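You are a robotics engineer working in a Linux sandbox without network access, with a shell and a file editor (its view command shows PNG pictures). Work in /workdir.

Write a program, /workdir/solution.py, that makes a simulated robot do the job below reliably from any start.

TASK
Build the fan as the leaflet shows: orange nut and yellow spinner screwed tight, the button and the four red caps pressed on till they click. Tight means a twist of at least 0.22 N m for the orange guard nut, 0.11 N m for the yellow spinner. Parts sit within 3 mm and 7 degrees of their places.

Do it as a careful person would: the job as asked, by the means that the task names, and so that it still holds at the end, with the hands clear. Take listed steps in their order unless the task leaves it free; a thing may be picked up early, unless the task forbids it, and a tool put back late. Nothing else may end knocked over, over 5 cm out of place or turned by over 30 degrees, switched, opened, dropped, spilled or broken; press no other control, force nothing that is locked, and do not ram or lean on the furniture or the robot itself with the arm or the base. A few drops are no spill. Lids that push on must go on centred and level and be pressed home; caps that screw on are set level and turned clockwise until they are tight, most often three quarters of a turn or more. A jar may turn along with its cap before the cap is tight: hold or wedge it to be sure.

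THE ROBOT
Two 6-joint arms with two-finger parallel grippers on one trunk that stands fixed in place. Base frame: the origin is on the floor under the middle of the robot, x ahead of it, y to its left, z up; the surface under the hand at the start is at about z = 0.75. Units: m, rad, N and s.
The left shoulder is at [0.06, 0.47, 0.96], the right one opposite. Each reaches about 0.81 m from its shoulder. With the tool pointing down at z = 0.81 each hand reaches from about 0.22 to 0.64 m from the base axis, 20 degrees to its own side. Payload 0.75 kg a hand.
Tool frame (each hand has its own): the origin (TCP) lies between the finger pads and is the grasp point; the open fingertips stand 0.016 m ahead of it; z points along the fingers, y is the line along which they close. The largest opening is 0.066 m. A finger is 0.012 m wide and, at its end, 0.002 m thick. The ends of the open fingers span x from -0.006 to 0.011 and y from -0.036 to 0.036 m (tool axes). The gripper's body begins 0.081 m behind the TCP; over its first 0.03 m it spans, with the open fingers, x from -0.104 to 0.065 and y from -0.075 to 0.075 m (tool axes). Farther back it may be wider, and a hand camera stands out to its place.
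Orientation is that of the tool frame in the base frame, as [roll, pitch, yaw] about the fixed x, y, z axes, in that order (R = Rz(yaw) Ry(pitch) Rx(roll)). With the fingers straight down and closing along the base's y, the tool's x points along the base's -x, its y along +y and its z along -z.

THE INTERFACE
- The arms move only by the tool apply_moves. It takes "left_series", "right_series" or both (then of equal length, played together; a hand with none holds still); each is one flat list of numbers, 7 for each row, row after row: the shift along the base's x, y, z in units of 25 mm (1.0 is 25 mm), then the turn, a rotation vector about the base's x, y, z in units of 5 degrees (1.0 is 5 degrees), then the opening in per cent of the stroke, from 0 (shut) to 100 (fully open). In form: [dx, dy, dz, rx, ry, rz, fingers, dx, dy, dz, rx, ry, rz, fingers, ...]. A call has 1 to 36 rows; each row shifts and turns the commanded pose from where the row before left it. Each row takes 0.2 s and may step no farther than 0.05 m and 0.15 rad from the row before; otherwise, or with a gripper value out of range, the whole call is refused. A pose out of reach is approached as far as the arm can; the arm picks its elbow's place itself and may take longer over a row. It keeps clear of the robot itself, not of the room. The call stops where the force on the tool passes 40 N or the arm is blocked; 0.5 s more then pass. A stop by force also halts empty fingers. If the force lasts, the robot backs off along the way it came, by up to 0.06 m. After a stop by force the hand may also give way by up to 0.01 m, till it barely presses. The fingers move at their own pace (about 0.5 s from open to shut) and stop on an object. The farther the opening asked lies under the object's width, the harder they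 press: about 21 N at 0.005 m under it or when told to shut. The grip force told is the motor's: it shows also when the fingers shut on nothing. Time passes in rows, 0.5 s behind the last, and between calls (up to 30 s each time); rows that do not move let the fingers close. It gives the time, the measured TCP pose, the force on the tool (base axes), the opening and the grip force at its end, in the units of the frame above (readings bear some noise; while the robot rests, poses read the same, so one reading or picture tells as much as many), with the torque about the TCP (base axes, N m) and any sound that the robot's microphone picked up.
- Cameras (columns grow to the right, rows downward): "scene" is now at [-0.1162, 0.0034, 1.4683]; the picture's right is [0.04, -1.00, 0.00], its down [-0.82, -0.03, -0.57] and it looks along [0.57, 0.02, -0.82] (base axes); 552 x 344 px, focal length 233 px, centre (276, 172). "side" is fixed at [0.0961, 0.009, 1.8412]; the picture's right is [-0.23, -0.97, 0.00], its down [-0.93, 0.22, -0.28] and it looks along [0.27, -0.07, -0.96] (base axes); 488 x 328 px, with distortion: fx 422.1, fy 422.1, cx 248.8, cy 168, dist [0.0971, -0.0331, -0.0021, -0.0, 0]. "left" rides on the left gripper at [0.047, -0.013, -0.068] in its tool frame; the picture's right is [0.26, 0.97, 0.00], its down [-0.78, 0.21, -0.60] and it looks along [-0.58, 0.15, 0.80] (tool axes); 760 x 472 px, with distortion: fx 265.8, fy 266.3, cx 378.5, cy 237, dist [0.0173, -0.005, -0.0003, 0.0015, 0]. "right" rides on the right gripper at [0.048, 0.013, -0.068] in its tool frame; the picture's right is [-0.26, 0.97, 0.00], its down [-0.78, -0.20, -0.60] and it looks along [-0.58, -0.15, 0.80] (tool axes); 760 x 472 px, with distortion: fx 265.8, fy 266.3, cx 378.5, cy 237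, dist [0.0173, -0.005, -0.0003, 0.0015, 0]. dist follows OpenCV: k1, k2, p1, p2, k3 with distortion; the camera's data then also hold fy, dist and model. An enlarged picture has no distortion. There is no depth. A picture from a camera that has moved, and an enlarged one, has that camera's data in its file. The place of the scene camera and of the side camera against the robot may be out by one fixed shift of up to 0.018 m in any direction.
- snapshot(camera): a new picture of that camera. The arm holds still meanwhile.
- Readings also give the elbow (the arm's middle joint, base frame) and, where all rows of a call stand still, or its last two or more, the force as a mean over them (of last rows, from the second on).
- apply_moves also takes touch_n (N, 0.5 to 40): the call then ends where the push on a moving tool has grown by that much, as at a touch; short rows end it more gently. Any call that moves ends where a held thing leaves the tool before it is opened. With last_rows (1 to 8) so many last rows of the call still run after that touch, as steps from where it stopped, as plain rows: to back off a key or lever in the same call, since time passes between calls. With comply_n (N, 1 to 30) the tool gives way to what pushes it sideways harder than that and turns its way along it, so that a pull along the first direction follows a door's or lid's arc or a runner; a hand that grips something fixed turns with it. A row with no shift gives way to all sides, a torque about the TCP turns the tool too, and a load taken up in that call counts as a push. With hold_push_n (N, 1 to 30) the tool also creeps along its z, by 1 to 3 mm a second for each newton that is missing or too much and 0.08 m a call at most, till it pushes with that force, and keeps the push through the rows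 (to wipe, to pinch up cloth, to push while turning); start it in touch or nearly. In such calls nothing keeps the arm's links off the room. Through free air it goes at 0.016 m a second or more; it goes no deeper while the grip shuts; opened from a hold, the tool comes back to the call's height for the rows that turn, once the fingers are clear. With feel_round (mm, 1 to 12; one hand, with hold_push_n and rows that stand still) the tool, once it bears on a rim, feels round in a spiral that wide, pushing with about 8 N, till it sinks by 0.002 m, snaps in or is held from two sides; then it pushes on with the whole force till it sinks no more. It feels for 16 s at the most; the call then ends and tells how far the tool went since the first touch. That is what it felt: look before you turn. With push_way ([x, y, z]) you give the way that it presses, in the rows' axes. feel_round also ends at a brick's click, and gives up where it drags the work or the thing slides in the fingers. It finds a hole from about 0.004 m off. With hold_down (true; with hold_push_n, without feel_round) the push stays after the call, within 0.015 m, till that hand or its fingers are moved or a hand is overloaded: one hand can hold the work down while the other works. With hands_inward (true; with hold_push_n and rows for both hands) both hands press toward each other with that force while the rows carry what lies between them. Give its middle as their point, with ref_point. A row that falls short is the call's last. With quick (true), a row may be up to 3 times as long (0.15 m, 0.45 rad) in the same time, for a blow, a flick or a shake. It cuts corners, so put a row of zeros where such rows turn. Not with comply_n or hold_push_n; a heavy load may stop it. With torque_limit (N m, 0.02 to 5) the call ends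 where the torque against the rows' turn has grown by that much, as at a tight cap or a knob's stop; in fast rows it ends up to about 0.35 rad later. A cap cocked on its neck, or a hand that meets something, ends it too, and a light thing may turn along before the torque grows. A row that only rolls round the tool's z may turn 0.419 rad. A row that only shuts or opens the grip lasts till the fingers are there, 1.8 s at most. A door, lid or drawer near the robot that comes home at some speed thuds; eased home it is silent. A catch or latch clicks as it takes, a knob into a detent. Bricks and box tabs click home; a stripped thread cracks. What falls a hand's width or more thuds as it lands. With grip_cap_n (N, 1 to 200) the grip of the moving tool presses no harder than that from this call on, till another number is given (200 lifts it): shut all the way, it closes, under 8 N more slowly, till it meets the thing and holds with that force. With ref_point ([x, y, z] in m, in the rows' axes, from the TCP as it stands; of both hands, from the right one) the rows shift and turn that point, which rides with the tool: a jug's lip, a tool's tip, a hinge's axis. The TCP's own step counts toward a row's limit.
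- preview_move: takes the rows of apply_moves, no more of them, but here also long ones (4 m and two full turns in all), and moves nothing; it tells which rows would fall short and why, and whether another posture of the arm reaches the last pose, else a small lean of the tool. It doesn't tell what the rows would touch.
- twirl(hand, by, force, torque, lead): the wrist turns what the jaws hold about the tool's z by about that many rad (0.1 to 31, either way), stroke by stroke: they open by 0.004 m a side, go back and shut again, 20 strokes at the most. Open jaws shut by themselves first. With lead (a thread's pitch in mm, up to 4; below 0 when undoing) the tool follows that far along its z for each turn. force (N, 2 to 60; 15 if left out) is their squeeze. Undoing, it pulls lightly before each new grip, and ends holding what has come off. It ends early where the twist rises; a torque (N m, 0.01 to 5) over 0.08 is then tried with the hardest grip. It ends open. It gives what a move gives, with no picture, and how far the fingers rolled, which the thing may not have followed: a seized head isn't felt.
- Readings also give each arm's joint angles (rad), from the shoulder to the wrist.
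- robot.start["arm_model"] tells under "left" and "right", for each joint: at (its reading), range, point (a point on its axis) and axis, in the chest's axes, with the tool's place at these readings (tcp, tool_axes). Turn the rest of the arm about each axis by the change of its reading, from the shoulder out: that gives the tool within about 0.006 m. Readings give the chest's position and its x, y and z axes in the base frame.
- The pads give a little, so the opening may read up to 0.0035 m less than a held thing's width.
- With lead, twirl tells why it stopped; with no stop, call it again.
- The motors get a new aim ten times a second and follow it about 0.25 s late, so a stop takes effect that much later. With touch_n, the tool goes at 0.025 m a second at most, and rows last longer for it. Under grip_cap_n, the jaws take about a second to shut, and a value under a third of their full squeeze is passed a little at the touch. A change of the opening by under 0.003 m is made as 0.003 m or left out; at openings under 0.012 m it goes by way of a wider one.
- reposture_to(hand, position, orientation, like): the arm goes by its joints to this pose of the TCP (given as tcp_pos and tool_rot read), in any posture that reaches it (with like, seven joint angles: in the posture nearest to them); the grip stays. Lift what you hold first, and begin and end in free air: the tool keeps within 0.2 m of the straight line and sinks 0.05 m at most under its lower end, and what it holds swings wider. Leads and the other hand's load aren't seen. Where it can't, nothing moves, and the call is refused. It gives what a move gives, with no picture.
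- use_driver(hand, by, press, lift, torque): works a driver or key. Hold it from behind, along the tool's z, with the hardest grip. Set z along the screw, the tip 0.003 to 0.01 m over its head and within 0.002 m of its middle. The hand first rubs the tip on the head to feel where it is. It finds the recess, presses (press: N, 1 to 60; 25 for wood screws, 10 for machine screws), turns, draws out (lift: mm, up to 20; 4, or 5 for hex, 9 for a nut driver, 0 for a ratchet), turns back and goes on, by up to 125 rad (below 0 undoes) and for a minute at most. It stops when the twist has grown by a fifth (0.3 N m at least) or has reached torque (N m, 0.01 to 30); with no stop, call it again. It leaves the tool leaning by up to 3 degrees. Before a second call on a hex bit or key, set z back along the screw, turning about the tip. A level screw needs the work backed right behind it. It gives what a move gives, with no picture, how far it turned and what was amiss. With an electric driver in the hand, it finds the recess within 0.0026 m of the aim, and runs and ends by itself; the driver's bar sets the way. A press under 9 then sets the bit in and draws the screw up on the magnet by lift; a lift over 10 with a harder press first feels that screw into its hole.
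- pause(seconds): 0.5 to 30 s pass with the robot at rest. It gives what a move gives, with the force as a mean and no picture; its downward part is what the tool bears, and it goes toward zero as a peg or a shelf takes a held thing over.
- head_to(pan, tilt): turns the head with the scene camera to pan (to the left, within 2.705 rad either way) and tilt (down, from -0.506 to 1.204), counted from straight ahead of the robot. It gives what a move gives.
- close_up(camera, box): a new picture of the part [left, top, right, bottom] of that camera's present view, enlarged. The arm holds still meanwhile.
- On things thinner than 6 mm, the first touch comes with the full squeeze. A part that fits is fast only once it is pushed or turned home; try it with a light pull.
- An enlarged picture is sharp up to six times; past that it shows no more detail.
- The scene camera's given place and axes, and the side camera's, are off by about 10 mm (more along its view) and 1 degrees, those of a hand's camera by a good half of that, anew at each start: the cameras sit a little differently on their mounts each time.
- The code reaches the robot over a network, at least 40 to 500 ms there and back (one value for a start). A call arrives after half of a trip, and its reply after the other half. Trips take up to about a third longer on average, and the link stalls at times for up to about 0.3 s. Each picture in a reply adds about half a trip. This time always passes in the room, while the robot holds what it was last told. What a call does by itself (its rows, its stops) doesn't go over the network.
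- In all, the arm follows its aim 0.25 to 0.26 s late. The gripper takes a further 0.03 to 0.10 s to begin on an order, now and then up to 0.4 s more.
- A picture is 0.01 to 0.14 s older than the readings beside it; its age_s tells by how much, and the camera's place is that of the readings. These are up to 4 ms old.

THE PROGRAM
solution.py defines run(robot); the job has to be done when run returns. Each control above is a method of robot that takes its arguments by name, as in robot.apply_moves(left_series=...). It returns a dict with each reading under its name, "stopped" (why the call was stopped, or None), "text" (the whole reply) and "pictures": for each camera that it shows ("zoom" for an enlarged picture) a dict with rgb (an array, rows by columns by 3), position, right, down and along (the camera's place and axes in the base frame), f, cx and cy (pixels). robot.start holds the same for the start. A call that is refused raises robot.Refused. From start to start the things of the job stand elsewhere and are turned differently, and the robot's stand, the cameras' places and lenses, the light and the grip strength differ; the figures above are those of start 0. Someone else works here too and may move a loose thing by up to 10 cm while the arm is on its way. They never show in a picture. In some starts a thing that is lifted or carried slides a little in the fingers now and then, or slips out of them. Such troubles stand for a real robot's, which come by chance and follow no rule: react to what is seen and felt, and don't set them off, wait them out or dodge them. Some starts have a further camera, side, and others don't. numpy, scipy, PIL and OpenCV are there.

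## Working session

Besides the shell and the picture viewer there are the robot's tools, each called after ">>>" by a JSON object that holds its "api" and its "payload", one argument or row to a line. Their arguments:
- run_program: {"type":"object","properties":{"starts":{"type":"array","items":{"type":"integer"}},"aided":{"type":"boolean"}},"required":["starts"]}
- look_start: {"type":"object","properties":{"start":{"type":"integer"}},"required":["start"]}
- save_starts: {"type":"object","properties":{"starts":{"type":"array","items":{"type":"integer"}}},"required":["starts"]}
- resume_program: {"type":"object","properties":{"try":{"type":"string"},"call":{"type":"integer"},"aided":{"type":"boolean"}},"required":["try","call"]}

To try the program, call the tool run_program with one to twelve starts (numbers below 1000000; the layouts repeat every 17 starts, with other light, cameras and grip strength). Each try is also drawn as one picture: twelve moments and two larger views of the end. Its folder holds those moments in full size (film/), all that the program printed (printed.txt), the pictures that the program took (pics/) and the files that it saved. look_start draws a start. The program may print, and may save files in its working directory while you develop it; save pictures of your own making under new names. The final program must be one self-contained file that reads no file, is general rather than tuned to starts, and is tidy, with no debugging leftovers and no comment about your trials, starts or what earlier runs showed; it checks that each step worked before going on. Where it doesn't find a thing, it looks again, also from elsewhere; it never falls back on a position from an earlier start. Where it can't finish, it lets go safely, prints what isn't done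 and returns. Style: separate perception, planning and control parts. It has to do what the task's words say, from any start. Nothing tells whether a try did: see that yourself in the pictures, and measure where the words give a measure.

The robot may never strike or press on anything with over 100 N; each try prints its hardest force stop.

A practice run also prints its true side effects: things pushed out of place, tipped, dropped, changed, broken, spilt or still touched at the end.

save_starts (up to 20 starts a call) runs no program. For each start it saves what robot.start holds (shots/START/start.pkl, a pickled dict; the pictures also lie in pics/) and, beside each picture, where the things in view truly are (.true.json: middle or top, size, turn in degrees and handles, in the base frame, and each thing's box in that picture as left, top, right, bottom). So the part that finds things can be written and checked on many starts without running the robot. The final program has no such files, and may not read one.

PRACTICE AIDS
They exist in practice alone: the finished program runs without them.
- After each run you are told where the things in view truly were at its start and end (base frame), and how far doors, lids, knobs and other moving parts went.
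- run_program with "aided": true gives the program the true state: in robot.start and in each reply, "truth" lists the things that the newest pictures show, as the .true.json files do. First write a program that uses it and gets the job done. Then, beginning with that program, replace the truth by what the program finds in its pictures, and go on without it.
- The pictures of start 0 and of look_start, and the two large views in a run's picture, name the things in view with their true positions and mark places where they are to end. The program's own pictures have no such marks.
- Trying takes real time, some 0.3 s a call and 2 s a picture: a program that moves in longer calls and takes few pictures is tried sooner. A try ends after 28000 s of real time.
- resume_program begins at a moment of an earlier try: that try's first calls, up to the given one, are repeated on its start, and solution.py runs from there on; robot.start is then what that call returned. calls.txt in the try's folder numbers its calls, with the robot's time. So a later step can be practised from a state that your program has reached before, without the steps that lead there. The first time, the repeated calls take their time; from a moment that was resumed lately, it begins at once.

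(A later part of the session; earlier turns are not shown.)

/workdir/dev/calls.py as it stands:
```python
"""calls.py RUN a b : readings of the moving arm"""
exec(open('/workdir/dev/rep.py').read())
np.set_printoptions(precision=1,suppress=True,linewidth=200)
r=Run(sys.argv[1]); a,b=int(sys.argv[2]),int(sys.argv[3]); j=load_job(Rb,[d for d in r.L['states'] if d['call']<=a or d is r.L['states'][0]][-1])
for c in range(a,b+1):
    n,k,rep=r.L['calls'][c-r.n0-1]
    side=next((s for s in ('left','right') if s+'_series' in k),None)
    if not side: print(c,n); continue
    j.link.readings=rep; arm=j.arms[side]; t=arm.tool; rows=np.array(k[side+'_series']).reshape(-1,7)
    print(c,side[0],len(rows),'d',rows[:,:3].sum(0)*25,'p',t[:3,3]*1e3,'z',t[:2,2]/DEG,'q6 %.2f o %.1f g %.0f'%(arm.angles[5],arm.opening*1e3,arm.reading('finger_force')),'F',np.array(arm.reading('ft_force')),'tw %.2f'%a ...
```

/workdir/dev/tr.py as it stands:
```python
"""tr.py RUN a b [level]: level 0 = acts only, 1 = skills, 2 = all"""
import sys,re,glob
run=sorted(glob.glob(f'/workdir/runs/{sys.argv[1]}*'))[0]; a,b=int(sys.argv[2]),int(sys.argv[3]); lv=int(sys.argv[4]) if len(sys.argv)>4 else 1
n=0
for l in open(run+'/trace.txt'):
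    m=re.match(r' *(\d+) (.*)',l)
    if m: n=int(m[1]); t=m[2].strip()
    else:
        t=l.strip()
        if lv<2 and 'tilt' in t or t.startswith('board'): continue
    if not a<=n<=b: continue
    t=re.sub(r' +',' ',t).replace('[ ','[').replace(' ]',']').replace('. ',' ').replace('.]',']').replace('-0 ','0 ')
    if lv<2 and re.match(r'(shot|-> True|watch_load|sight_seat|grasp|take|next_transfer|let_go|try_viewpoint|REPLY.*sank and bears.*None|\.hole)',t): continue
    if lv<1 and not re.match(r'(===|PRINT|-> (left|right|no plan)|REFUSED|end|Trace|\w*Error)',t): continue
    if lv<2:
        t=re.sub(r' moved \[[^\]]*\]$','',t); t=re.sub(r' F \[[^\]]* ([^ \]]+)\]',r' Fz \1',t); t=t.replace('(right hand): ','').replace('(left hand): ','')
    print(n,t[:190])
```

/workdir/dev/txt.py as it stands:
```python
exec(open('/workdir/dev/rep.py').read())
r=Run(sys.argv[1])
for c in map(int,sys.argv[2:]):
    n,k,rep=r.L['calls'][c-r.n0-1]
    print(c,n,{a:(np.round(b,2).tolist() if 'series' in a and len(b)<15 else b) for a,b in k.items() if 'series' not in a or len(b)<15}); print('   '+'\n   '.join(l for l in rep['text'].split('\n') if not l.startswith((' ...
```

>>> {"api": "run_program", "payload": {
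  "starts": [30,36,37,38,39,40,41,42,43,44,45,46],
  "aided": true
}}

```text
start 30: the program ran to its end; ended at 1412 s after 981 calls; force stops 0; side effects: none; picture: runs/065_start30/film.png
truly, at the start (base frame, m): fan foot with motor middle [0.456, 0.161, 0.835], turned -90.0 degrees; rear guard middle [0.5, 0.46, 0.785], turned -90.0 degrees; blue propeller middle [0.37, 0.315, 0.771], turned -90.0 degrees; front guard middle [0.52, -0.147, 0.785], turned 100.0 degrees; black push button middle [0.301, -0.046, 0.766], turned 148.0 degrees; orange guard nut middle [0.558, 0.009, 0.764], turned 4.0 degrees; yellow spinner middle [0.298, 0.194, 0.768], turned 65.0 degrees; red guard cap middle [0.431, -0.013, 0.766], turned 4.0 degrees; red guard cap middle [0.379, -0.075, 0.766], turned -42.0 degrees; red guard cap middle [0.365, -0.186, 0.766], turned -137.0 degrees; red guard cap middle [0.333, -0.271, 0.759], turned -74.0 degrees; fan parts board middle [0.445, 0.16, 0.754], turned -90.0 degrees
truly, at the end (base frame, m): fan foot with motor middle [0.332, -0.015, 0.834], turned -110.0 degrees; rear guard middle [0.359, -0.026, 0.879], turned 160.0 degrees; blue propeller middle [0.359, -0.025, 0.888], turned -33.0 degrees; front guard middle [0.359, -0.025, 0.922], turned -110.0 degrees; black push button middle [0.266, 0.008, 0.786], turned -16.0 degrees; orange guard nut middle [0.359, -0.026, 0.862], turned -102.0 degrees; yellow spinner middle [0.358, -0.026, 0.913], turned 116.0 degrees; red guard cap middle [0.449, 0.016, 0.908], turned 70.0 degrees; red guard cap middle [0.4, -0.115, 0.908], turned -1.0 degrees; red guard cap middle [0.317, 0.064, 0.906], turned -114.0 degrees; red guard cap middle [0.269, -0.067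, 0.906], turned -77.0 degrees; clothes peg jaw middle [0.5, -0.529, 0.86], turned to -0.0 degrees (shut 0.0, open 18.0); clothes peg middle [0.511, -0.529, 0.86], turned -89.0 degrees; clothes peg middle [0.499, -0.618, 0.86], turned -85.0 degrees; clothes peg jaw middle [0.538, -0.529, 0.86], turned to -0.0 degrees (shut 0.0, open 18.0); clothes peg middle [0.549, -0.529, 0.86], turned -92.0 degrees
truly, parts that move: clothes peg jaw turns from 0 (shut) to 18 (open) degrees: -0 at the start, -0 to -0 on the way, -0 at the end; clothes peg jaw turns from 0 (shut) to 18 (open) degrees: -0 at the start, -0 to -0 on the way, -0 at the end; clothes peg jaw turns from 0 (shut) to 18 (open) degrees: -0 at the start, -0 to -0 on the way, -0 at the end; clothes peg jaw turns from 0 (shut) to 18 (open) degrees: -0 at the start, -0 to -0 on the way, -0 at the end; clothes peg jaw turns from 0 (shut) to 18 (open) degrees: -0 at the start, -0 to -0 on the way, -0 at the end; clothes peg jaw turns from 0 (shut) to 18 (open) degrees: -0 at the start, -0 to -0 on the way, -0 at the end; tumble dryer water tank slides from 0 (shut) to 200 (open) mm: 0 at the start, 0 to 0 on the way, 0 at the end
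761 Setback: the front guard is not on its seat.
981 The fan is built.
calls 981 cpu 146 wall 1630

start 36: the program ran to its end; ended at 1251 s after 712 calls; force stops 0; side effects: none; picture: runs/065_start36/film.png
truly, at the start (base frame, m): fan foot with motor middle [0.506, 0.161, 0.835], turned -90.0 degrees; rear guard middle [0.55, 0.46, 0.785], turned -90.0 degrees; blue propeller middle [0.42, 0.315, 0.771], turned -90.0 degrees; front guard middle [0.573, -0.183, 0.785], turned 72.0 degrees; black push button middle [0.328, -0.122, 0.762], turned -11.0 degrees; orange guard nut middle [0.554, -0.015, 0.764], turned 88.0 degrees; yellow spinner middle [0.451, -0.019, 0.768], turned 38.0 degrees; red guard cap middle [0.368, 0.051, 0.766], turned 97.0 degrees; red guard cap middle [0.354, -0.255, 0.759], turned -13.0 degrees; red guard cap middle [0.422, -0.144, 0.766], turned 178.0 degrees; red guard cap middle [0.428, -0.237, 0.766], turned -65.0 degrees; fan parts board middle [0.495, 0.16, 0.754], turned -90.0 degrees; desk fan leaflet middle [0.798, 0.176, 0.883], turned -82.0 degrees
truly, at the end (base frame, m): fan foot with motor middle [0.389, -0.031, 0.834], turned -76.0 degrees; rear guard middle [0.418, -0.026, 0.879], turned -76.0 degrees; blue propeller middle [0.417, -0.026, 0.888], turned 145.0 degrees; front guard middle [0.573, -0.183, 0.785], turned 72.0 degrees; black push button middle [0.322, -0.049, 0.786], turned 108.0 degrees; orange guard nut middle [0.418, -0.026, 0.862], turned -86.0 degrees; yellow spinner middle [0.417, -0.026, 0.918], turned -32.0 degrees; red guard cap middle [0.556, 0.3, 0.766], turned 142.0 degrees; red guard cap middle [0.354, -0.255, 0.759], turned -13.0 degrees; red guard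 cap middle [0.381, -0.203, 0.766], turned 178.0 degrees; red guard cap middle [0.428, -0.237, 0.766], turned -65.0 degrees; fan parts board middle [0.495, 0.16, 0.754], turned -90.0 degrees; clothes peg jaw middle [0.55, -0.529, 0.86], turned to -0.0 degrees (shut 0.0, open 18.0); clothes peg middle [0.561, -0.529, 0.86], turned -89.0 degrees; clothes peg middle [0.549, -0.618, 0.86], turned -85.0 degrees; clothes peg jaw middle [0.588, -0.529, 0.86], turned to -0.0 degrees (shut 0.0, open 18.0)
truly, parts that move: clothes peg jaw turns from 0 (shut) to 18 (open) degrees: -0 at the start, -0 to -0 on the way, -0 at the end; clothes peg jaw turns from 0 (shut) to 18 (open) degrees: -0 at the start, -0 to -0 on the way, -0 at the end; clothes peg jaw turns from 0 (shut) to 18 (open) degrees: -0 at the start, -0 to -0 on the way, -0 at the end; tumble dryer water tank slides from 0 (shut) to 200 (open) mm: 0 at the start, 0 to 0 on the way, 0 at the end; clothes peg jaw turns from 0 (shut) to 18 (open) degrees: -0 at the start, -0 to -0 on the way, -0 at the end
508 Setback: the fingers shut to 0 mm on the propeller.
604 Setback: the left arm stopped: out of reach.
621 Setback: the left arm stopped: out of reach.
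639 Setback: the left arm stopped: out of reach.
657 Setback: the left arm stopped: out of reach.
674 Setback: the left arm stopped: out of reach.
691 Setback: the left arm stopped: out of reach.
708 Setback: the left arm stopped: out of reach.
halted
calls 712 cpu 158 wall 1433

start 37: the program ran to its end; ended at 1172 s after 818 calls; force stops 0; side effects: none; picture: runs/065_start37/film.png
truly, at the start (base frame, m): fan foot with motor middle [0.504, 0.065, 0.835], turned -90.0 degrees; rear guard middle [0.548, 0.363, 0.785], turned -90.0 degrees; blue propeller middle [0.418, 0.218, 0.771], turned -90.0 degrees; front guard middle [0.572, -0.278, 0.785], turned 94.0 degrees; black push button middle [0.355, 0.096, 0.766], turned -53.0 degrees; orange guard nut middle [0.626, -0.086, 0.764], turned -125.0 degrees; yellow spinner middle [0.375, -0.058, 0.768], turned -64.0 degrees; red guard cap middle [0.329, -0.35, 0.759], turned -158.0 degrees; red guard cap middle [0.355, -0.191, 0.766], turned -153.0 degrees; red guard cap middle [0.441, -0.319, 0.766], turned 178.0 degrees; red guard cap middle [0.398, -0.313, 0.766], turned 8.0 degrees; fan parts board middle [0.494, 0.063, 0.754], turned -90.0 degrees
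truly, at the end (base frame, m): fan foot with motor middle [0.386, -0.05, 0.834], turned -107.0 degrees; rear guard middle [0.413, -0.06, 0.879], turned 163.0 degrees; blue propeller middle [0.413, -0.06, 0.888], turned -42.0 degrees; front guard middle [0.413, -0.06, 0.922], turned 163.0 degrees; black push button middle [0.319, -0.03, 0.786], turned -129.0 degrees; orange guard nut middle [0.413, -0.06, 0.862], turned 180.0 degrees; yellow spinner middle [0.412, -0.06, 0.913], turned -36.0 degrees; red guard cap middle [0.501, -0.014, 0.908], turned 34.0 degrees; red guard cap middle [0.367, 0.028, 0.906], turned -111.0 degrees; red guard cap middle [0.325, -0.106, 0.906], turned -165.0 degrees; red guard cap middle [0.459, -0.148, 0.908], turned 95.0 degrees; clothes peg jaw middle [0.55, -0.629, 0.86], turned to -0.0 degrees (shut 0.0, open 18.0); clothes peg middle [0.561, -0.629, 0.86], turned -89.0 degrees; clothes peg jaw middle [0.588, -0.629, 0.86], turned to -0.0 degrees (shut 0.0, open 18.0); clothes peg middle [0.599, -0.629, 0.86], turned -92.0 degrees; clothes peg jaw middle [0.582, -0.715, 0.86], turned to -0.0 degrees (shut 0.0, open 18.0)
truly, parts that move: clothes peg jaw turns from 0 (shut) to 18 (open) degrees: -0 at the start, -0 to -0 on the way, -0 at the end; clothes peg jaw turns from 0 (shut) to 18 (open) degrees: -0 at the start, -0 to -0 on the way, -0 at the end; clothes peg jaw turns from 0 (shut) to 18 (open) degrees: -0 at the start, -0 to -0 on the way, -0 at the end; clothes peg jaw turns from 0 (shut) to 18 (open) degrees: -0 at the start, -0 to -0 on the way, -0 at the end; clothes peg jaw turns from 0 (shut) to 18 (open) degrees: -0 at the start, -0 to -0 on the way, -0 at the end; tumble dryer water tank slides from 0 (shut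) to 200 (open) mm: 0 at the start, 0 to 0 on the way, 0 at the end; clothes peg jaw turns from 0 (shut) to 18 (open) degrees: -0 at the start, -0 to -0 on the way, -0 at the end; clothes peg jaw turns from 0 (shut) to 18 (open) degrees: -0 at the start, -0 to -0 on the way, -0 at the end
818 The fan is built.
calls 818 cpu 112 wall 1402

start 38: the program ran to its end; ended at 1518 s after 1144 calls; force stops 0; side effects: none; picture: runs/065_start38/film.png
truly, at the start (base frame, m): fan foot with motor middle [0.537, 0.087, 0.835], turned 96.0 degrees; rear guard middle [0.496, 0.5, 0.785], turned -175.0 degrees; blue propeller middle [0.37, 0.265, 0.771], turned -90.0 degrees; front guard middle [0.51, -0.21, 0.785], turned 144.0 degrees; black push button middle [0.282, -0.081, 0.763], turned 0.0 degrees; orange guard nut middle [0.543, -0.03, 0.764], turned -18.0 degrees; yellow spinner middle [0.306, 0.034, 0.768], turned 176.0 degrees; red guard cap middle [0.359, 0.158, 0.766], turned -150.0 degrees; red guard cap middle [0.306, -0.304, 0.758], turned -12.0 degrees; red guard cap middle [0.324, -0.145, 0.766], turned -147.0 degrees; red guard cap middle [0.35, -0.323, 0.759], turned -161.0 degrees; fan parts board middle [0.445, 0.11, 0.754], turned -90.0 degrees
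truly, at the end (base frame, m): fan foot with motor middle [0.383, 0.053, 0.835], turned 53.0 degrees; rear guard middle [0.36, 0.072, 0.88], turned 144.0 degrees; blue propeller middle [0.36, 0.072, 0.888], turned -126.0 degrees; front guard middle [0.36, 0.072, 0.922], turned -126.0 degrees; black push button middle [0.44, 0.012, 0.788], turned -141.0 degrees; orange guard nut middle [0.36, 0.072, 0.862], turned -13.0 degrees; yellow spinner middle [0.36, 0.072, 0.913], turned 131.0 degrees; red guard cap middle [0.458, 0.087, 0.908], turned 4.0 degrees; red guard cap middle [0.375, -0.026, 0.908], turned 159.0 degrees; red guard cap middle [0.345, 0.17, 0.908], turned -140.0 degrees; red guard cap middle [0.262, 0.057, 0.908], turned 29.0 degrees; clothes peg jaw middle [0.5, -0.579, 0.86], turned to -0.0 degrees (shut 0.0, open 18.0); clothes peg middle [0.511, -0.579, 0.86], turned -89.0 degrees; clothes peg jaw middle [0.539, -0.579, 0.86], turned to -0.0 degrees (shut 0.0, open 18.0); clothes peg middle [0.499, -0.668, 0.86], turned -85.0 degrees; clothes peg middle [0.549, -0.579, 0.86], turned -92.0 degrees
truly, parts that move: clothes peg jaw turns from 0 (shut) to 18 (open) degrees: -0 at the start, -0 to -0 on the way, -0 at the end; clothes peg jaw turns from 0 (shut) to 18 (open) degrees: -0 at the start, -0 to -0 on the way, -0 at the end; clothes peg jaw turns from 0 (shut) to 18 (open) degrees: -0 at the start, -0 to -0 on the way, -0 at the end; clothes peg jaw turns from 0 (shut) to 18 (open) degrees: -0 at the start, -0 to -0 on the way, -0 at the end; tumble dryer water tank slides from 0 (shut) to 200 (open) mm: 0 at the start, 0 to 0 on the way, 0 at the end; clothes peg jaw turns from 0 (shut) to 18 (open) degrees: -0 at the start, -0 to -0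 on the way, -0 at the end; clothes peg jaw turns from 0 (shut) to 18 (open) degrees: -0 at the start, -0 to -0 on the way, -0 at the end
298 Setback: the nut cannot be brought to its seat as it lies in the hand.
345 Setback: the nut cannot be brought to its seat as it lies in the hand.
891 Setback: the fingers shut to 0 mm on the cap.
1144 The fan is built.
calls 1144 cpu 203 wall 1858

start 39: the program ran to its end; ended at 1254 s after 901 calls; force stops 0; side effects: none; picture: runs/065_start39/film.png
truly, at the start (base frame, m): fan foot with motor middle [0.53, 0.045, 0.835], turned -88.0 degrees; rear guard middle [0.6, 0.36, 0.785], turned -90.0 degrees; blue propeller middle [0.47, 0.215, 0.771], turned -90.0 degrees; front guard middle [0.6, -0.24, 0.785], turned -90.0 degrees; black push button middle [0.412, -0.086, 0.766], turned 163.0 degrees; orange guard nut middle [0.67, -0.108, 0.764], turned 105.0 degrees; yellow spinner middle [0.572, -0.115, 0.768], turned -73.0 degrees; red guard cap middle [0.396, -0.299, 0.766], turned 127.0 degrees; red guard cap middle [0.439, -0.306, 0.766], turned 59.0 degrees; red guard cap middle [0.486, -0.261, 0.766], turned -147.0 degrees; red guard cap middle [0.474, -0.204, 0.766], turned 80.0 degrees; fan parts board middle [0.545, 0.06, 0.754], turned -90.0 degrees
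truly, at the end (base frame, m): fan foot with motor middle [0.427, -0.115, 0.834], turned -70.0 degrees; rear guard middle [0.455, -0.106, 0.879], turned -71.0 degrees; blue propeller middle [0.455, -0.106, 0.888], turned 140.0 degrees; front guard middle [0.454, -0.107, 0.922], turned -71.0 degrees; black push button middle [0.363, -0.14, 0.786], turned -117.0 degrees; orange guard nut middle [0.455, -0.106, 0.862], turned -4.0 degrees; yellow spinner middle [0.454, -0.106, 0.913], turned -88.0 degrees; red guard cap middle [0.543, -0.149, 0.908], turned -63.0 degrees; red guard cap middle [0.411, -0.195, 0.906], turned 107.0 degrees; red guard cap middle [0.497, -0.017, 0.908], turned 173.0 degrees; red guard cap middle [0.365, -0.063, 0.906], turned -56.0 degrees; clothes peg middle [0.611, -0.629, 0.86], turned -89.0 degrees; clothes peg jaw middle [0.638, -0.629, 0.86], turned to -0.0 degrees (shut 0.0, open 18.0); clothes peg middle [0.649, -0.629, 0.86], turned -92.0 degrees; clothes peg jaw middle [0.632, -0.715, 0.86], turned to -0.0 degrees (shut 0.0, open 18.0)
truly, parts that move: clothes peg jaw turns from 0 (shut) to 18 (open) degrees: -0 at the start, -0 to -0 on the way, -0 at the end; clothes peg jaw turns from 0 (shut) to 18 (open) degrees: -0 at the start, -0 to -0 on the way, -0 at the end; clothes peg jaw turns from 0 (shut) to 18 (open) degrees: -0 at the start, -0 to -0 on the way, -0 at the end; clothes peg jaw turns from 0 (shut) to 18 (open) degrees: -0 at the start, -0 to -0 on the way, -0 at the end; tumble dryer water tank slides from 0 (shut) to 200 (open) mm: 0 at the start, 0 to 0 on the way, 0 at the end; clothes peg jaw turns from 0 (shut) to 18 (open) degrees: -0 at the start, -0 to -0 on the way, -0 at the end; clothes peg jaw turns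 from 0 (shut) to 18 (open) degrees: -0 at the start, -0 to -0 on the way, -0 at the end
152 Setback: the spinner is not where it was.
901 The fan is built.
calls 901 cpu 129 wall 1518

start 40: the program ran to its end; ended at 1255 s after 750 calls; force stops 0; side effects: none; picture: runs/065_start40/film.png
truly, at the start (base frame, m): fan foot with motor middle [0.456, -0.039, 0.835], turned -90.0 degrees; rear guard middle [0.544, 0.177, 0.785], turned 1.0 degrees; blue propeller middle [0.37, 0.115, 0.771], turned -90.0 degrees; front guard middle [0.473, -0.449, 0.785], turned -76.0 degrees; black push button middle [0.296, -0.074, 0.766], turned 90.0 degrees; orange guard nut middle [0.515, -0.185, 0.764], turned -90.0 degrees; yellow spinner middle [0.3, -0.12, 0.768], turned 161.0 degrees; red guard cap middle [0.302, -0.23, 0.766], turned -113.0 degrees; red guard cap middle [0.424, -0.306, 0.766], turned -49.0 degrees; red guard cap middle [0.306, -0.434, 0.766], turned 41.0 degrees; red guard cap middle [0.315, -0.476, 0.759], turned -70.0 degrees; fan parts board middle [0.445, -0.04, 0.754], turned -90.0 degrees
truly, at the end (base frame, m): fan foot with motor middle [0.322, -0.063, 0.834], turned -87.0 degrees; rear guard middle [0.351, -0.063, 0.879], turned -88.0 degrees; blue propeller middle [0.35, -0.063, 0.888], turned -41.0 degrees; front guard middle [0.349, -0.063, 0.922], turned 2.0 degrees; black push button middle [0.253, -0.068, 0.785], turned 148.0 degrees; orange guard nut middle [0.351, -0.063, 0.862], turned -44.0 degrees; yellow spinner middle [0.35, -0.063, 0.913], turned 169.0 degrees; red guard cap middle [0.278, 0.005, 0.906], turned 108.0 degrees; red guard cap middle [0.282, -0.135, 0.906], turned -32.0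 degrees; red guard cap middle [0.422, -0.13, 0.909], turned 3.0 degrees; red guard cap middle [0.418, 0.01, 0.909], turned -159.0 degrees; clothes peg jaw middle [0.5, -0.729, 0.86], turned to -0.0 degrees (shut 0.0, open 18.0); clothes peg middle [0.511, -0.729, 0.86], turned -89.0 degrees; clothes peg jaw middle [0.539, -0.729, 0.86], turned to -0.0 degrees (shut 0.0, open 18.0); clothes peg middle [0.549, -0.729, 0.86], turned -92.0 degrees; clothes peg jaw middle [0.583, -0.729, 0.86], turned to -0.0 degrees (shut 0.0, open 18.0)
truly, parts that move: clothes peg jaw turns from 0 (shut) to 18 (open) degrees: -0 at the start, -0 to -0 on the way, -0 at the end; clothes peg jaw turns from 0 (shut) to 18 (open) degrees: -0 at the start, -0 to -0 on the way, -0 at the end; clothes peg jaw turns from 0 (shut) to 18 (open) degrees: -0 at the start, -0 to -0 on the way, -0 at the end; tumble dryer water tank slides from 0 (shut) to 200 (open) mm: 0 at the start, 0 to 0 on the way, 0 at the end
750 The fan is built.
calls 750 cpu 117 wall 1459

start 41: the program ran to its end; ended at 1185 s after 866 calls; force stops 0; side effects: none; picture: runs/065_start41/film.png
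truly, at the start (base frame, m): fan foot with motor middle [0.486, 0.095, 0.835], turned 82.0 degrees; rear guard middle [0.55, 0.41, 0.785], turned -90.0 degrees; blue propeller middle [0.42, 0.265, 0.771], turned -90.0 degrees; front guard middle [0.621, -0.241, 0.784], turned -127.0 degrees; black push button middle [0.466, -0.029, 0.766], turned -123.0 degrees; orange guard nut middle [0.586, -0.041, 0.764], turned -114.0 degrees; yellow spinner middle [0.378, -0.093, 0.768], turned 105.0 degrees; red guard cap middle [0.346, -0.211, 0.766], turned -108.0 degrees; red guard cap middle [0.376, -0.31, 0.758], turned -5.0 degrees; red guard cap middle [0.47, -0.122, 0.766], turned -161.0 degrees; red guard cap middle [0.437, -0.265, 0.766], turned 79.0 degrees; fan parts board middle [0.495, 0.11, 0.754], turned -90.0 degrees
truly, at the end (base frame, m): fan foot with motor middle [0.413, -0.093, 0.835], turned 50.0 degrees; rear guard middle [0.39, -0.073, 0.88], turned 140.0 degrees; blue propeller middle [0.391, -0.073, 0.888], turned 116.0 degrees; front guard middle [0.39, -0.073, 0.922], turned -130.0 degrees; black push button middle [0.468, -0.137, 0.788], turned -117.0 degrees; orange guard nut middle [0.391, -0.073, 0.862], turned -119.0 degrees; yellow spinner middle [0.391, -0.073, 0.913], turned 139.0 degrees; red guard cap middle [0.399, -0.172, 0.908], turned -117.0 degrees; red guard cap middle [0.292, -0.082, 0.908], turned -81.0 degrees; red guard cap middle [0.382, 0.026, 0.908], turned 144.0 degrees; red guard cap middle [0.489, -0.064, 0.908], turned -78.0 degrees; clothes peg jaw middle [0.55, -0.579, 0.86], turned to -0.0 degrees (shut 0.0, open 18.0); clothes peg middle [0.561, -0.579, 0.86], turned -89.0 degrees; clothes peg middle [0.549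, -0.668, 0.86], turned -85.0 degrees; clothes peg jaw middle [0.588, -0.579, 0.86], turned to -0.0 degrees (shut 0.0, open 18.0); clothes peg middle [0.599, -0.579, 0.86], turned -92.0 degrees
truly, parts that move: clothes peg jaw turns from 0 (shut) to 18 (open) degrees: -0 at the start, -0 to -0 on the way, -0 at the end; clothes peg jaw turns from 0 (shut) to 18 (open) degrees: -0 at the start, -0 to -0 on the way, -0 at the end; clothes peg jaw turns from 0 (shut) to 18 (open) degrees: -0 at the start, -0 to -0 on the way, -0 at the end; clothes peg jaw turns from 0 (shut) to 18 (open) degrees: -0 at the start, -0 to -0 on the way, -0 at the end; clothes peg jaw turns from 0 (shut) to 18 (open) degrees: -0 at the start, -0 to -0 on the way, -0 at the end; clothes peg jaw turns from 0 (shut) to 18 (open) degrees: -0 at the start, -0 to -0 on the way, -0 at the end; clothes peg jaw turns from 0 (shut) to 18 (open) degrees: -0 at the start, -0 to -0 on the way, -0 at the end; tumble dryer water tank slides from 0 (shut) to 200 (open) mm: 0 at the start, 0 to 0 on the way, 0 at the end
866 The fan is built.
calls 866 cpu 292 wall 1713

start 42: the program ran to its end; ended at 1030 s after 681 calls; force stops 0; side effects: none; picture: runs/065_start42/film.png
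truly, at the start (base frame, m): fan foot with motor middle [0.556, 0.011, 0.835], turned -90.0 degrees; rear guard middle [0.599, 0.362, 0.785], turned 86.0 degrees; blue propeller middle [0.47, 0.165, 0.771], turned -90.0 degrees; front guard middle [0.636, -0.346, 0.785], turned 18.0 degrees; black push button middle [0.497, -0.133, 0.766], turned 62.0 degrees; orange guard nut middle [0.615, -0.135, 0.764], turned -90.0 degrees; yellow spinner middle [0.431, -0.159, 0.768], turned 33.0 degrees; red guard cap middle [0.563, -0.173, 0.766], turned 160.0 degrees; red guard cap middle [0.409, -0.264, 0.766], turned -123.0 degrees; red guard cap middle [0.401, -0.23, 0.766], turned -170.0 degrees; red guard cap middle [0.464, -0.384, 0.766], turned 78.0 degrees; fan parts board middle [0.545, 0.01, 0.754], turned -90.0 degrees
truly, at the end (base frame, m): fan foot with motor middle [0.449, -0.064, 0.835], turned -128.0 degrees; rear guard middle [0.472, -0.083, 0.88], turned -38.0 degrees; blue propeller middle [0.471, -0.083, 0.888], turned -21.0 degrees; front guard middle [0.637, -0.346, 0.785], turned 18.0 degrees; black push button middle [0.393, -0.021, 0.788], turned -8.0 degrees; orange guard nut middle [0.471, -0.083, 0.862], turned -128.0 degrees; yellow spinner middle [0.471, -0.083, 0.919], turned -12.0 degrees; red guard cap middle [0.55, -0.233, 0.766], turned 160.0 degrees; red guard cap middle [0.409, -0.264, 0.766], turned -123.0 degrees; red guard cap middle [0.401, -0.23, 0.766], turned -170.0 degrees; red guard cap middle [0.464, -0.384, 0.766], turned 78.0 degrees; fan parts board middle [0.545, 0.01, 0.754], turned -90.0 degrees; clothes peg middle [0.611, -0.679, 0.86], turned -89.0 degrees; clothes peg jaw middle [0.638, -0.679, 0.86], turned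 to -0.0 degrees (shut 0.0, open 18.0)
truly, parts that move: clothes peg jaw turns from 0 (shut) to 18 (open) degrees: -0 at the start, -0 to -0 on the way, -0 at the end; tumble dryer water tank slides from 0 (shut) to 200 (open) mm: 0 at the start, 0 to 0 on the way, 0 at the end; clothes peg jaw turns from 0 (shut) to 18 (open) degrees: -0 at the start, -0 to -0 on the way, -0 at the end; clothes peg jaw turns from 0 (shut) to 18 (open) degrees: -0 at the start, -0 to -0 on the way, -0 at the end; clothes peg jaw turns from 0 (shut) to 18 (open) degrees: -0 at the start, -0 to -0 on the way, -0 at the end; clothes peg jaw turns from 0 (shut) to 18 (open) degrees: -0 at the start, -0 to -0 on the way, -0 at the end
583 Setback: the left arm stopped: out of reach.
596 Setback: the left arm stopped: out of reach.
609 Setback: the left arm stopped: out of reach.
622 Setback: the left arm stopped: out of reach.
635 Setback: the left arm stopped: out of reach.
648 Setback: the left arm stopped: out of reach.
664 Setback: the left arm stopped: out of reach.
677 Setback: the left arm stopped: out of reach.
halted
calls 681 cpu 96 wall 1114

start 43: the program ran to its end; ended at 1246 s after 839 calls; force stops 0; side effects: none; picture: runs/065_start43/film.png
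truly, at the start (base frame, m): fan foot with motor middle [0.456, -0.039, 0.835], turned -90.0 degrees; rear guard middle [0.5, 0.26, 0.785], turned -90.0 degrees; blue propeller middle [0.37, 0.115, 0.771], turned -90.0 degrees; front guard middle [0.564, -0.386, 0.785], turned 29.0 degrees; black push button middle [0.292, -0.006, 0.766], turned -169.0 degrees; orange guard nut middle [0.586, -0.182, 0.764], turned 124.0 degrees; yellow spinner middle [0.294, -0.114, 0.768], turned -51.0 degrees; red guard cap middle [0.295, -0.411, 0.766], turned 100.0 degrees; red guard cap middle [0.38, -0.399, 0.766], turned 116.0 degrees; red guard cap middle [0.395, -0.482, 0.759], turned -45.0 degrees; red guard cap middle [0.339, -0.426, 0.766], turned -139.0 degrees; fan parts board middle [0.445, -0.04, 0.754], turned -90.0 degrees; clothes peg jaw middle [0.5, -0.729, 0.86], turned to -0.0 degrees (shut 0.0, open 18.0); clothes peg middle [0.511, -0.729, 0.86], turned -89.0 degrees
truly, at the end (base frame, m): fan foot with motor middle [0.332, -0.08, 0.834], turned -86.0 degrees; rear guard middle [0.361, -0.079, 0.879], turned 4.0 degrees; blue propeller middle [0.361, -0.08, 0.888], turned -44.0 degrees; front guard middle [0.36, -0.08, 0.922], turned 94.0 degrees; black push button middle [0.263, -0.087, 0.786], turned -24.0 degrees; orange guard nut middle [0.361, -0.08, 0.862], turned 149.0 degrees; yellow spinner middle [0.36, -0.08, 0.913], turned -80.0 degrees; red guard cap middle [0.286, -0.014, 0.906], turned -163.0 degrees; red guard cap middle [0.435, -0.144, 0.909], turned 53.0 degrees; red guard cap middle [0.295, -0.154, 0.906], turned 5.0 degrees; red guard cap middle [0.426, -0.005, 0.909], turned 17.0 degrees; clothes peg jaw middle [0.5, -0.729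, 0.86], turned to -0.0 degrees (shut 0.0, open 18.0); clothes peg middle [0.511, -0.729, 0.86], turned -89.0 degrees; clothes peg jaw middle [0.538, -0.729, 0.86], turned to -0.0 degrees (shut 0.0, open 18.0); clothes peg middle [0.549, -0.729, 0.86], turned -92.0 degrees; clothes peg jaw middle [0.583, -0.73, 0.86], turned to -0.0 degrees (shut 0.0, open 18.0)
truly, parts that move: clothes peg jaw turns from 0 (shut) to 18 (open) degrees: -0 at the start, -0 to -0 on the way, -0 at the end; clothes peg jaw turns from 0 (shut) to 18 (open) degrees: -0 at the start, -0 to -0 on the way, -0 at the end; clothes peg jaw turns from 0 (shut) to 18 (open) degrees: -0 at the start, -0 to -0 on the way, -0 at the end; clothes peg jaw turns from 0 (shut) to 18 (open) degrees: -0 at the start, -0 to -0 on the way, -0 at the end; clothes peg jaw turns from 0 (shut) to 18 (open) degrees: -0 at the start, -0 to -0 on the way, -0 at the end; tumble dryer water tank slides from 0 (shut) to 200 (open) mm: 0 at the start, 0 to 0 on the way, 0 at the end
716 Setback: the cap is not where it was.
839 The fan is built.
calls 839 cpu 114 wall 1439

start 44: the program ran to its end; ended at 750 s after 365 calls; force stops 0; side effects: none; picture: runs/065_start44/film.png
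truly, at the start (base frame, m): fan foot with motor middle [0.506, 0.111, 0.835], turned -90.0 degrees; rear guard middle [0.55, 0.41, 0.785], turned -90.0 degrees; blue propeller middle [0.373, 0.34, 0.771], turned 178.0 degrees; front guard middle [0.609, -0.223, 0.785], turned -73.0 degrees; black push button middle [0.343, 0.067, 0.766], turned -127.0 degrees; orange guard nut middle [0.595, -0.046, 0.764], turned -45.0 degrees; yellow spinner middle [0.342, -0.088, 0.768], turned -134.0 degrees; red guard cap middle [0.443, -0.089, 0.766], turned -66.0 degrees; red guard cap middle [0.366, -0.184, 0.766], turned 38.0 degrees; red guard cap middle [0.418, -0.182, 0.766], turned -7.0 degrees; red guard cap middle [0.41, -0.282, 0.766], turned 75.0 degrees; fan parts board middle [0.495, 0.11, 0.754], turned -90.0 degrees; clothes peg jaw middle [0.55, -0.579, 0.86], turned to -0.0 degrees (shut 0.0, open 18.0); clothes peg jaw middle [0.588, -0.579, 0.86], turned to -0.0 degrees (shut 0.0, open 18.0)
truly, at the end (base frame, m): fan foot with motor middle [0.384, -0.027, 0.835], turned -112.0 degrees; rear guard middle [0.41, -0.039, 0.879], turned 157.0 degrees; blue propeller middle [0.373, 0.34, 0.771], turned 178.0 degrees; front guard middle [0.609, -0.223, 0.785], turned -73.0 degrees; black push button middle [0.319, -0.003, 0.786], turned 156.0 degrees; orange guard nut middle [0.543, -0.075, 0.764], turned -100.0 degrees; yellow spinner middle [0.394, -0.226, 0.768], turned -179.0 degrees; red guard cap middle [0.456, -0.246, 0.766], turned -81.0 degrees; red guard cap middle [0.366, -0.184, 0.766], turned 38.0 degrees; red guard cap middle [0.418, -0.182, 0.766], turned -7.0 degrees; red guard cap middle [0.41, -0.282, 0.766], turned 75.0 degrees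; fan parts board middle [0.495, 0.11, 0.754], turned -90.0 degrees
truly, parts that move: clothes peg jaw turns from 0 (shut) to 18 (open) degrees: -0 at the start, -0 to -0 on the way, -0 at the end; clothes peg jaw turns from 0 (shut) to 18 (open) degrees: -0 at the start, -0 to -0 on the way, -0 at the end; clothes peg jaw turns from 0 (shut) to 18 (open) degrees: -0 at the start, -0 to -0 on the way, -0 at the end; tumble dryer water tank slides from 0 (shut) to 200 (open) mm: 0 at the start, 0 to 0 on the way, 0 at the end; clothes peg jaw turns from 0 (shut) to 18 (open) degrees: -0 at the start, -0 to -0 on the way, -0 at the end; clothes peg jaw turns from 0 (shut) to 18 (open) degrees: -0 at the start, -0 to -0 on the way, -0 at the end; clothes peg jaw turns from 0 (shut) to 18 (open) degrees: -0 at the start, -0 to -0 on the way, -0 at the end; clothes peg jaw turns from 0 (shut) to 18 (open) degrees: -0 at the start, -0 to -0 on the way, -0 at the end
316 Setback: the nut is not where it was.
323 Setback: no way is found to fit the nut.
330 Setback: no way is found to fit the nut.
337 Setback: no way is found to fit the nut.
344 Setback: no way is found to fit the nut.
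351 Setback: no way is found to fit the nut.
358 Setback: no way is found to fit the nut.
365 Setback: no way is found to fit the nut.
halted
calls 365 cpu 904 wall 1806

start 45: the program ran to its end; ended at 1429 s after 785 calls; force stops 0; side effects: none; picture: runs/065_start45/film.png
truly, at the start (base frame, m): fan foot with motor middle [0.527, 0.018, 0.835], turned 179.0 degrees; rear guard middle [0.5, 0.31, 0.785], turned -90.0 degrees; blue propeller middle [0.37, 0.165, 0.771], turned -90.0 degrees; front guard middle [0.554, -0.361, 0.784], turned 114.0 degrees; black push button middle [0.281, -0.171, 0.763], turned 16.0 degrees; orange guard nut middle [0.517, -0.181, 0.764], turned -88.0 degrees; yellow spinner middle [0.292, -0.013, 0.768], turned -148.0 degrees; red guard cap middle [0.377, -0.054, 0.766], turned 64.0 degrees; red guard cap middle [0.305, -0.223, 0.766], turned -11.0 degrees; red guard cap middle [0.395, -0.236, 0.766], turned -117.0 degrees; red guard cap middle [0.301, -0.316, 0.766], turned -54.0 degrees; fan parts board middle [0.445, 0.01, 0.754], turned -90.0 degrees; clothes peg jaw middle [0.5, -0.679, 0.86], turned to -0.0 degrees (shut 0.0, open 18.0); clothes peg middle [0.511, -0.679, 0.86], turned -89.0 degrees
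truly, at the end (base frame, m): fan foot with motor middle [0.359, -0.053, 0.835], turned 173.0 degrees; rear guard middle [0.354, -0.082, 0.88], turned 173.0 degrees; blue propeller middle [0.354, -0.082, 0.888], turned -31.0 degrees; front guard middle [0.354, -0.082, 0.922], turned 173.0 degrees; black push button middle [0.366, 0.017, 0.788], turned 177.0 degrees; orange guard nut middle [0.354, -0.082, 0.862], turned -51.0 degrees; yellow spinner middle [0.354, -0.082, 0.913], turned -136.0 degrees; red guard cap middle [0.293, -0.003, 0.908], turned -156.0 degrees; red guard cap middle [0.432, -0.021, 0.908], turned -54.0 degrees; red guard cap middle [0.414, -0.16, 0.908], turned 99.0 degrees; red guard cap middle [0.276, -0.142, 0.908], turned -47.0 degrees; clothes peg jaw middle [0.5, -0.679, 0.86], turned to -0.0 degrees (shut 0.0, open 18.0); clothes peg middle [0.511, -0.679, 0.86], turned -89.0 degrees; clothes peg jaw middle [0.538, -0.679, 0.86], turned to -0.0 degrees (shut 0.0, open 18.0); clothes peg middle [0.549, -0.679, 0.86], turned -92.0 degrees; clothes peg jaw middle [0.583, -0.68, 0.86], turned to -0.0 degrees (shut 0.0, open 18.0)
truly, parts that move: clothes peg jaw turns from 0 (shut) to 18 (open) degrees: -0 at the start, -0 to -0 on the way, -0 at the end; clothes peg jaw turns from 0 (shut) to 18 (open) degrees: -0 at the start, -0 to -0 on the way, -0 at the end; clothes peg jaw turns from 0 (shut) to 18 (open) degrees: -0 at the start, -0 to -0 on the way, -0 at the end; clothes peg jaw turns from 0 (shut) to 18 (open) degrees: -0 at the start, -0 to -0 on the way, -0 at the end; clothes peg jaw turns from 0 (shut) to 18 (open) degrees: -0 at the start, -0 to -0 on the way, -0 at the end; clothes peg jaw turns from 0 (shut) to 18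 (open) degrees: -0 at the start, -0 to -0 on the way, -0 at the end; tumble dryer water tank slides from 0 (shut) to 200 (open) mm: 0 at the start, 0 to 0 on the way, 0 at the end
785 The fan is built.
calls 785 cpu 125 wall 1520

start 46: the program ran to its end; ended at 1630 s after 1220 calls; force stops 0; side effects: none; picture: runs/065_start46/film.png
truly, at the start (base frame, m): fan foot with motor middle [0.536, 0.165, 0.835], turned -90.0 degrees; rear guard middle [0.5, 0.46, 0.785], turned -90.0 degrees; blue propeller middle [0.37, 0.315, 0.771], turned -90.0 degrees; front guard middle [0.548, -0.224, 0.784], turned 32.0 degrees; black push button middle [0.298, -0.019, 0.766], turned 140.0 degrees; orange guard nut middle [0.544, -0.009, 0.764], turned -71.0 degrees; yellow spinner middle [0.358, 0.002, 0.768], turned 33.0 degrees; red guard cap middle [0.34, 0.091, 0.766], turned -11.0 degrees; red guard cap middle [0.302, -0.165, 0.766], turned -111.0 degrees; red guard cap middle [0.322, -0.228, 0.766], turned 70.0 degrees; red guard cap middle [0.369, -0.103, 0.766], turned 162.0 degrees; fan parts board middle [0.445, 0.16, 0.754], turned -90.0 degrees
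truly, at the end (base frame, m): fan foot with motor middle [0.344, 0.093, 0.835], turned -109.0 degrees; rear guard middle [0.37, 0.082, 0.879], turned -109.0 degrees; blue propeller middle [0.371, 0.082, 0.888], turned -111.0 degrees; front guard middle [0.37, 0.082, 0.922], turned 161.0 degrees; black push button middle [0.277, 0.115, 0.786], turned 127.0 degrees; orange guard nut middle [0.371, 0.082, 0.862], turned 161.0 degrees; yellow spinner middle [0.37, 0.082, 0.913], turned 141.0 degrees; red guard cap middle [0.28, 0.039, 0.906], turned -13.0 degrees; red guard cap middle [0.459, 0.125, 0.908], turned -165.0 degrees; red guard cap middle [0.413, -0.007, 0.908], turned -45.0 degrees; red guard cap middle [0.327, 0.172, 0.906], turned 93.0 degrees; clothes peg jaw middle [0.5, -0.529, 0.86], turned to -0.0 degrees (shut 0.0, open 18.0); clothes peg middle [0.511, -0.529, 0.86], turned -89.0 degrees; clothes peg middle [0.499, -0.618, 0.86], turned -85.0 degrees; clothes peg jaw middle [0.539, -0.529, 0.86], turned to -0.0 degrees (shut 0.0, open 18.0); clothes peg middle [0.549, -0.529, 0.86], turned -92.0 degrees
truly, parts that move: clothes peg jaw turns from 0 (shut) to 18 (open) degrees: -0 at the start, -0 to -0 on the way, -0 at the end; clothes peg jaw turns from 0 (shut) to 18 (open) degrees: -0 at the start, -0 to -0 on the way, -0 at the end; clothes peg jaw turns from 0 (shut) to 18 (open) degrees: -0 at the start, -0 to -0 on the way, -0 at the end; clothes peg jaw turns from 0 (shut) to 18 (open) degrees: -0 at the start, -0 to -0 on the way, -0 at the end; clothes peg jaw turns from 0 (shut) to 18 (open) degrees: -0 at the start, -0 to -0 on the way, -0 at the end; clothes peg jaw turns from 0 (shut) to 18 (open) degrees: -0 at the start, -0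 to -0 on the way, -0 at the end; tumble dryer water tank slides from 0 (shut) to 200 (open) mm: 0 at the start, 0 to 0 on the way, 0 at the end
109 Setback: the cap is not where it was.
759 Setback: the left arm stopped: stopped in row 1 (left hand): the held thing left the tool; the commanded pose is now the measured one.
1117 Setback: the fan is not where it was.
1220 The fan is built.
calls 1220 cpu 171 wall 1868
```

```bash
cd /workdir; python dev/tr.py 065_start42 555 612 1 | cut -c1-200 | grep -v "^.... *0\.[0-9][0-9]/" | head -50; python dev/calls.py 065_start42 572 584 | cut -c1-220; python dev/txt.py 065_start42 583 | cut -c1-600
```

```text
555 -> held [4.4 0.1 21.4] [-6.8 0.1 -56.9] o 25.6
555 ->
556 insert spinner [0 0 0]
561 creep left -0.4 miss [-0.1 -0.1 0.4] turn [0.3 0.7 -0.3] Fz 1.9
563 -> held [4.5 0.1 21.6] [-7.7 -0.2 -56.8] o 25.6
563 ->
569 creep left 0.2 miss [-0.2 0.3 -0.2] turn [0 0 -0.1] Fz 2.6
570 push 4.0 0.4 {'feel_round': 4.0} moved [1.9 5.5 -6.3 1.5 -1.1 0] Fz 13.8 ['[0.0026, 0.0046, 0.0005]']
573 -> held [5 0 20.9] [-11.2 0.1 -56.2] o 25.5
573 ->
577 === act 16 cpu 83 wall 978
577 height_on_seat spinner
579 -> 0.0059
579 screw_on spinner
579 centre_over left spinner
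583 PRINT Setback: the left arm stopped: out of reach.
583 recover
583 === act 17 cpu 84 wall 988
583 survey
589  1.00/60 cap [416 -265.2 757.2] tilt 0.7 yaw -0.1 err [6.9 -1.3 0.2] tilt 0
589  1.00/41 cap [470.4 -384.5 757.4] tilt 0.3 yaw 0.0 err [6.4 -0.6 0.4] tilt 0
589  1.00/70 cap [556.6 -234.5 757.5] tilt 0.5 yaw 0.9 err [6.5 -1.5 0.5] tilt 0
589 ->
589 height_on_seat spinner
592 -> 0.0060
592 screw_on spinner
592 centre_over left spinner
596 PRINT Setback: the left arm stopped: out of reach.
596 recover
596 === act 18 cpu 86 wall 1006
596 survey
602  1.00/60 cap [416 -265.2 757.2] tilt 0.7 yaw -0.0 err [6.9 -1.3 0.2] tilt 0
602  1.00/41 cap [470.4 -384.5 757.4] tilt 0.2 yaw 0.0 err [6.4 -0.6 0.4] tilt 0
602  1.00/70 cap [556.6 -234.4 757.5] tilt 0.5 yaw 0.9 err [6.5 -1.5 0.5] tilt 0
602 ->
602 height_on_seat spinner
605 -> 0.0061
605 screw_on spinner
605 centre_over left spinner
609 PRINT Setback: the left arm stopped: out of reach.
609 recover
609 === act 19 cpu 87 wall 1024
609 survey
572 snapshot
573 close_up
574 r 1 d [-0.7 -1.4 -0.2] p [482.7 -79.8 930. ] z [6.2 6.7] q6 -0.06 o 25.5 g 33 F [8.8 8.3 2.4] tw 0.02   
575 r 2 d [0. 0. 0.] p [481.7 -81.5 929.7] z [5.8 6.3] q6 -0.06 o 52.5 g 0 F [1.5 0.6 1.2] tw -0.00   
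576 r 3 d [-1.5 -3.2 29.8] p [480.1 -82.5 948.8] z [6.  6.6] q6 -0.06 o 52.5 g 0 F [-0.3  0.  -6.1] tw -0.00   
577 r 3 d [-4.1 -6.4 34. ] p [476.3 -87.4 982.8] z [6.1 6.4] q6 -0.06 o 52.5 g 0 F [-0.4 -0.2 -4. ] tw 0.09   
578 snapshot
579 close_up
580 r 23 d [-198.8 -408.1   35.7] p [ 282.5 -500.8 1041.8] z [ 0. -0.] q6 -0.14 o 52.5 g 0 F [ 6.8 -0.1  3.8] tw -0.06   
581 l 33 d [ 135.  -507.2 -116.3] p [410.7   2.1 917.3] z [ 0.2 -0.1] q6 -2.76 o 40.8 g 0 F [-3.4  7.8 -0.3] tw -0.07   
582 snapshot
583 l 7 d [ 42.4 -53.2   0. ] p [411.2   1.5 916.5] z [ 0.2 -0.1] q6 -2.76 o 40.8 g 0 F [-5.4  7.   0.9] tw -0.05   
584 l 32 d [-135.4  506.   108.1] p [ 280.5  498.3 1032.7] z [0.5 0.4] q6 0.11 o 40.8 g 0 F [ 5.9 -0.9  2.6] tw 0.05   
583 apply_moves {}
   time_s: 819.1
   left_tcp_pos: [0.4078, 0.0051, 0.9151]
   left_tool_rot: [-3.079, 0.054, -1.353]
   left_ft_force: [-5.4, 7.0, 0.9]
   left_torque: [-0.03, -0.04, -0.05]
   left_opening: 0.0408
   left_finger_force: 0.1
   left_joint angles: [0.955, 1.075, 0.0, 0.279, -0.08, 1.81, 2.724]
   left_elbow: [0.229, 0.231, 1.0499]
   left hand out of reach, approached as far as the arm can: row 1 (row 1: the arm is stretched; short by 0.009 m and 0.0 rad)
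   right_tcp_pos: [0.2739, -0.4993, 1.0413]
   right_tool_rot: [3.135, -0.035, 3.116]
   right_ft_force: [4.4, 0.7, 1.3]
   right_torque: [0.04, 0.1, -0.06]
   right_opening: 0.0525
   right_finger_force: 0.1
   right_joint angles: [-0.138, -0.449, 0.0, 2.07, 0.003, 1.557, -0.112]
   right_elbow: [-0.016, -0.4599, 1.256]
   left joints allow a turn about the tool's z of: [5.76, -0.175]
```

```bash
cd /workdir && python dev/tr.py 065_start36 585 625 1 | cut -c1-200 | grep -v "^.... *0\.[0-9][0-9]/" | head -30; python dev/txt.py 065_start36 604 | cut -c1-900; cat dev/calls.py
```

```text
589 creep left -0.1 miss [1.8 0.7 0.1] turn [-0.4 0.3 -0] Fz -2
590 push 4.0 0.4 {'feel_round': 4.0} moved [0.5 -1.3 -10.7 0.6 -1.4 -4.2] Fz 4.7 ['[-0.0001, -0.0014, -0.0001]']
593 -> held [0 -0.1 20.5] [17.2 0.6 -54.6] o 25.4
593 ->
597 === act 19 cpu 146 wall 1293
597 height_on_seat spinner
599 -> -0.0013
599 screw_on spinner
599 centre_over left spinner
604 PRINT Setback: the left arm stopped: out of reach.
604 recover
608 === act 20 cpu 147 wall 1308
608 survey
613  1.00/41 cap [349.2 -256.8 750.4] tilt 0.0 yaw 0.0 err [-4.7 -1.8 0.4] tilt 0
613  1.00/39 cap [423.7 -238.8 757.4] tilt 0.2 yaw 0.0 err [-4.3 -1.8 0.4] tilt 0
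613  1.00/68 cap [550.2 299.6 756.9] tilt 0.1 yaw 45.6 err [-5.8 -0.4 -0.1] tilt 0
613  1.00/40 cap [375.8 -204.3 757.8] tilt 0.0 yaw -1.1 err [-5.2 -1.3 0.8] tilt 0
613 ->
613 height_on_seat spinner
616 -> 0.0059
616 screw_on spinner
616 centre_over left spinner
621 PRINT Setback: the left arm stopped: out of reach.
621 recover
625 === act 21 cpu 149 wall 1330
625 survey
604 apply_moves {'left_series': [0.21, -0.3, -0.07, -0.0, -0.0, 0.01, 62.12, 0.21, -0.3, -0.07, -0.0, -0.0, 0.01, 62.12]}
   time_s: 1014.8
   left_tcp_pos: [0.399, -0.0049, 0.9384]
   left_tool_rot: [3.126, -0.035, -1.354]
   left_ft_force: [-6.5, 8.4, -0.8]
   left_torque: [-0.03, -0.02, -0.1]
   left_opening: 0.0413
   left_finger_force: 0.1
   left_joint angles: [0.941, 1.025, 0.0, 0.3, 0.028, 1.791, 2.733]
   left_elbow: [0.229, 0.2379, 1.0651]
   left hand out of reach, approached as far as the arm can: row 1 (row 1: the arm is stretched; short by 0.008 m and 0.0 rad)
   right_tcp_pos: [0.2828, -0.501, 1.0383]
   right_tool_rot: [-3.136, 0.03, 3.052]
   right_ft_force: [4.1, 0.3, 1.4]
   right_torque: [-0.03, 0.1, 0.11]
   right_opening: 0.0533
   right_finger_force: 0.2
   right_joint angles: [-0.134, -0.463, 0.0, 2.091, -0.005, 1.485, -0.045]
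   right_elbow: [-0.02, -0.4589, 1.2552]
   left joints allow a turn about the tool's z of: [5.76, -0.175]
"""calls.py RUN a b : readings of the moving arm"""
exec(open('/workdir/dev/rep.py').read())
np.set_printoptions(precision=1,suppress=True,linewidth=200)
r=Run(sys.argv[1]); a,b=int(sys.argv[2]),int(sys.argv[3]); j=load_job(Rb,[d for d in r.L['states'] if d['call']<=a or d is r.L['states'][0]][-1])
for c in range(a,b+1):
    n,k,rep=r.L['calls'][c-r.n0-1]
    side=next((s for s in ('left','right') if s+'_series' in k),None)
    if not side: print(c,n); continue
    j.link.readings=rep; arm=j.arms[side]; t=arm.tool; rows=np.array(k[side+'_series']).reshape(-1,7)
    print(c,side[0],len(rows),'d',rows[:,:3].sum(0)*25,'p',t[:3,3]*1e3,'z',t[:2,2]/DEG,'q6 %.2f o %.1f g %.0f'%(arm.angles[5],arm.opening*1e3,arm.reading('finger_force')),'F',np.array(arm.reading('ft_force')),'tw %.2f'%arm.twist,{a:b for a,b in k.items() if 'series' not in a and a!='push_way'} or '',rep.get('heard') or '',(rep['stopped'] or '')[28:60])
```

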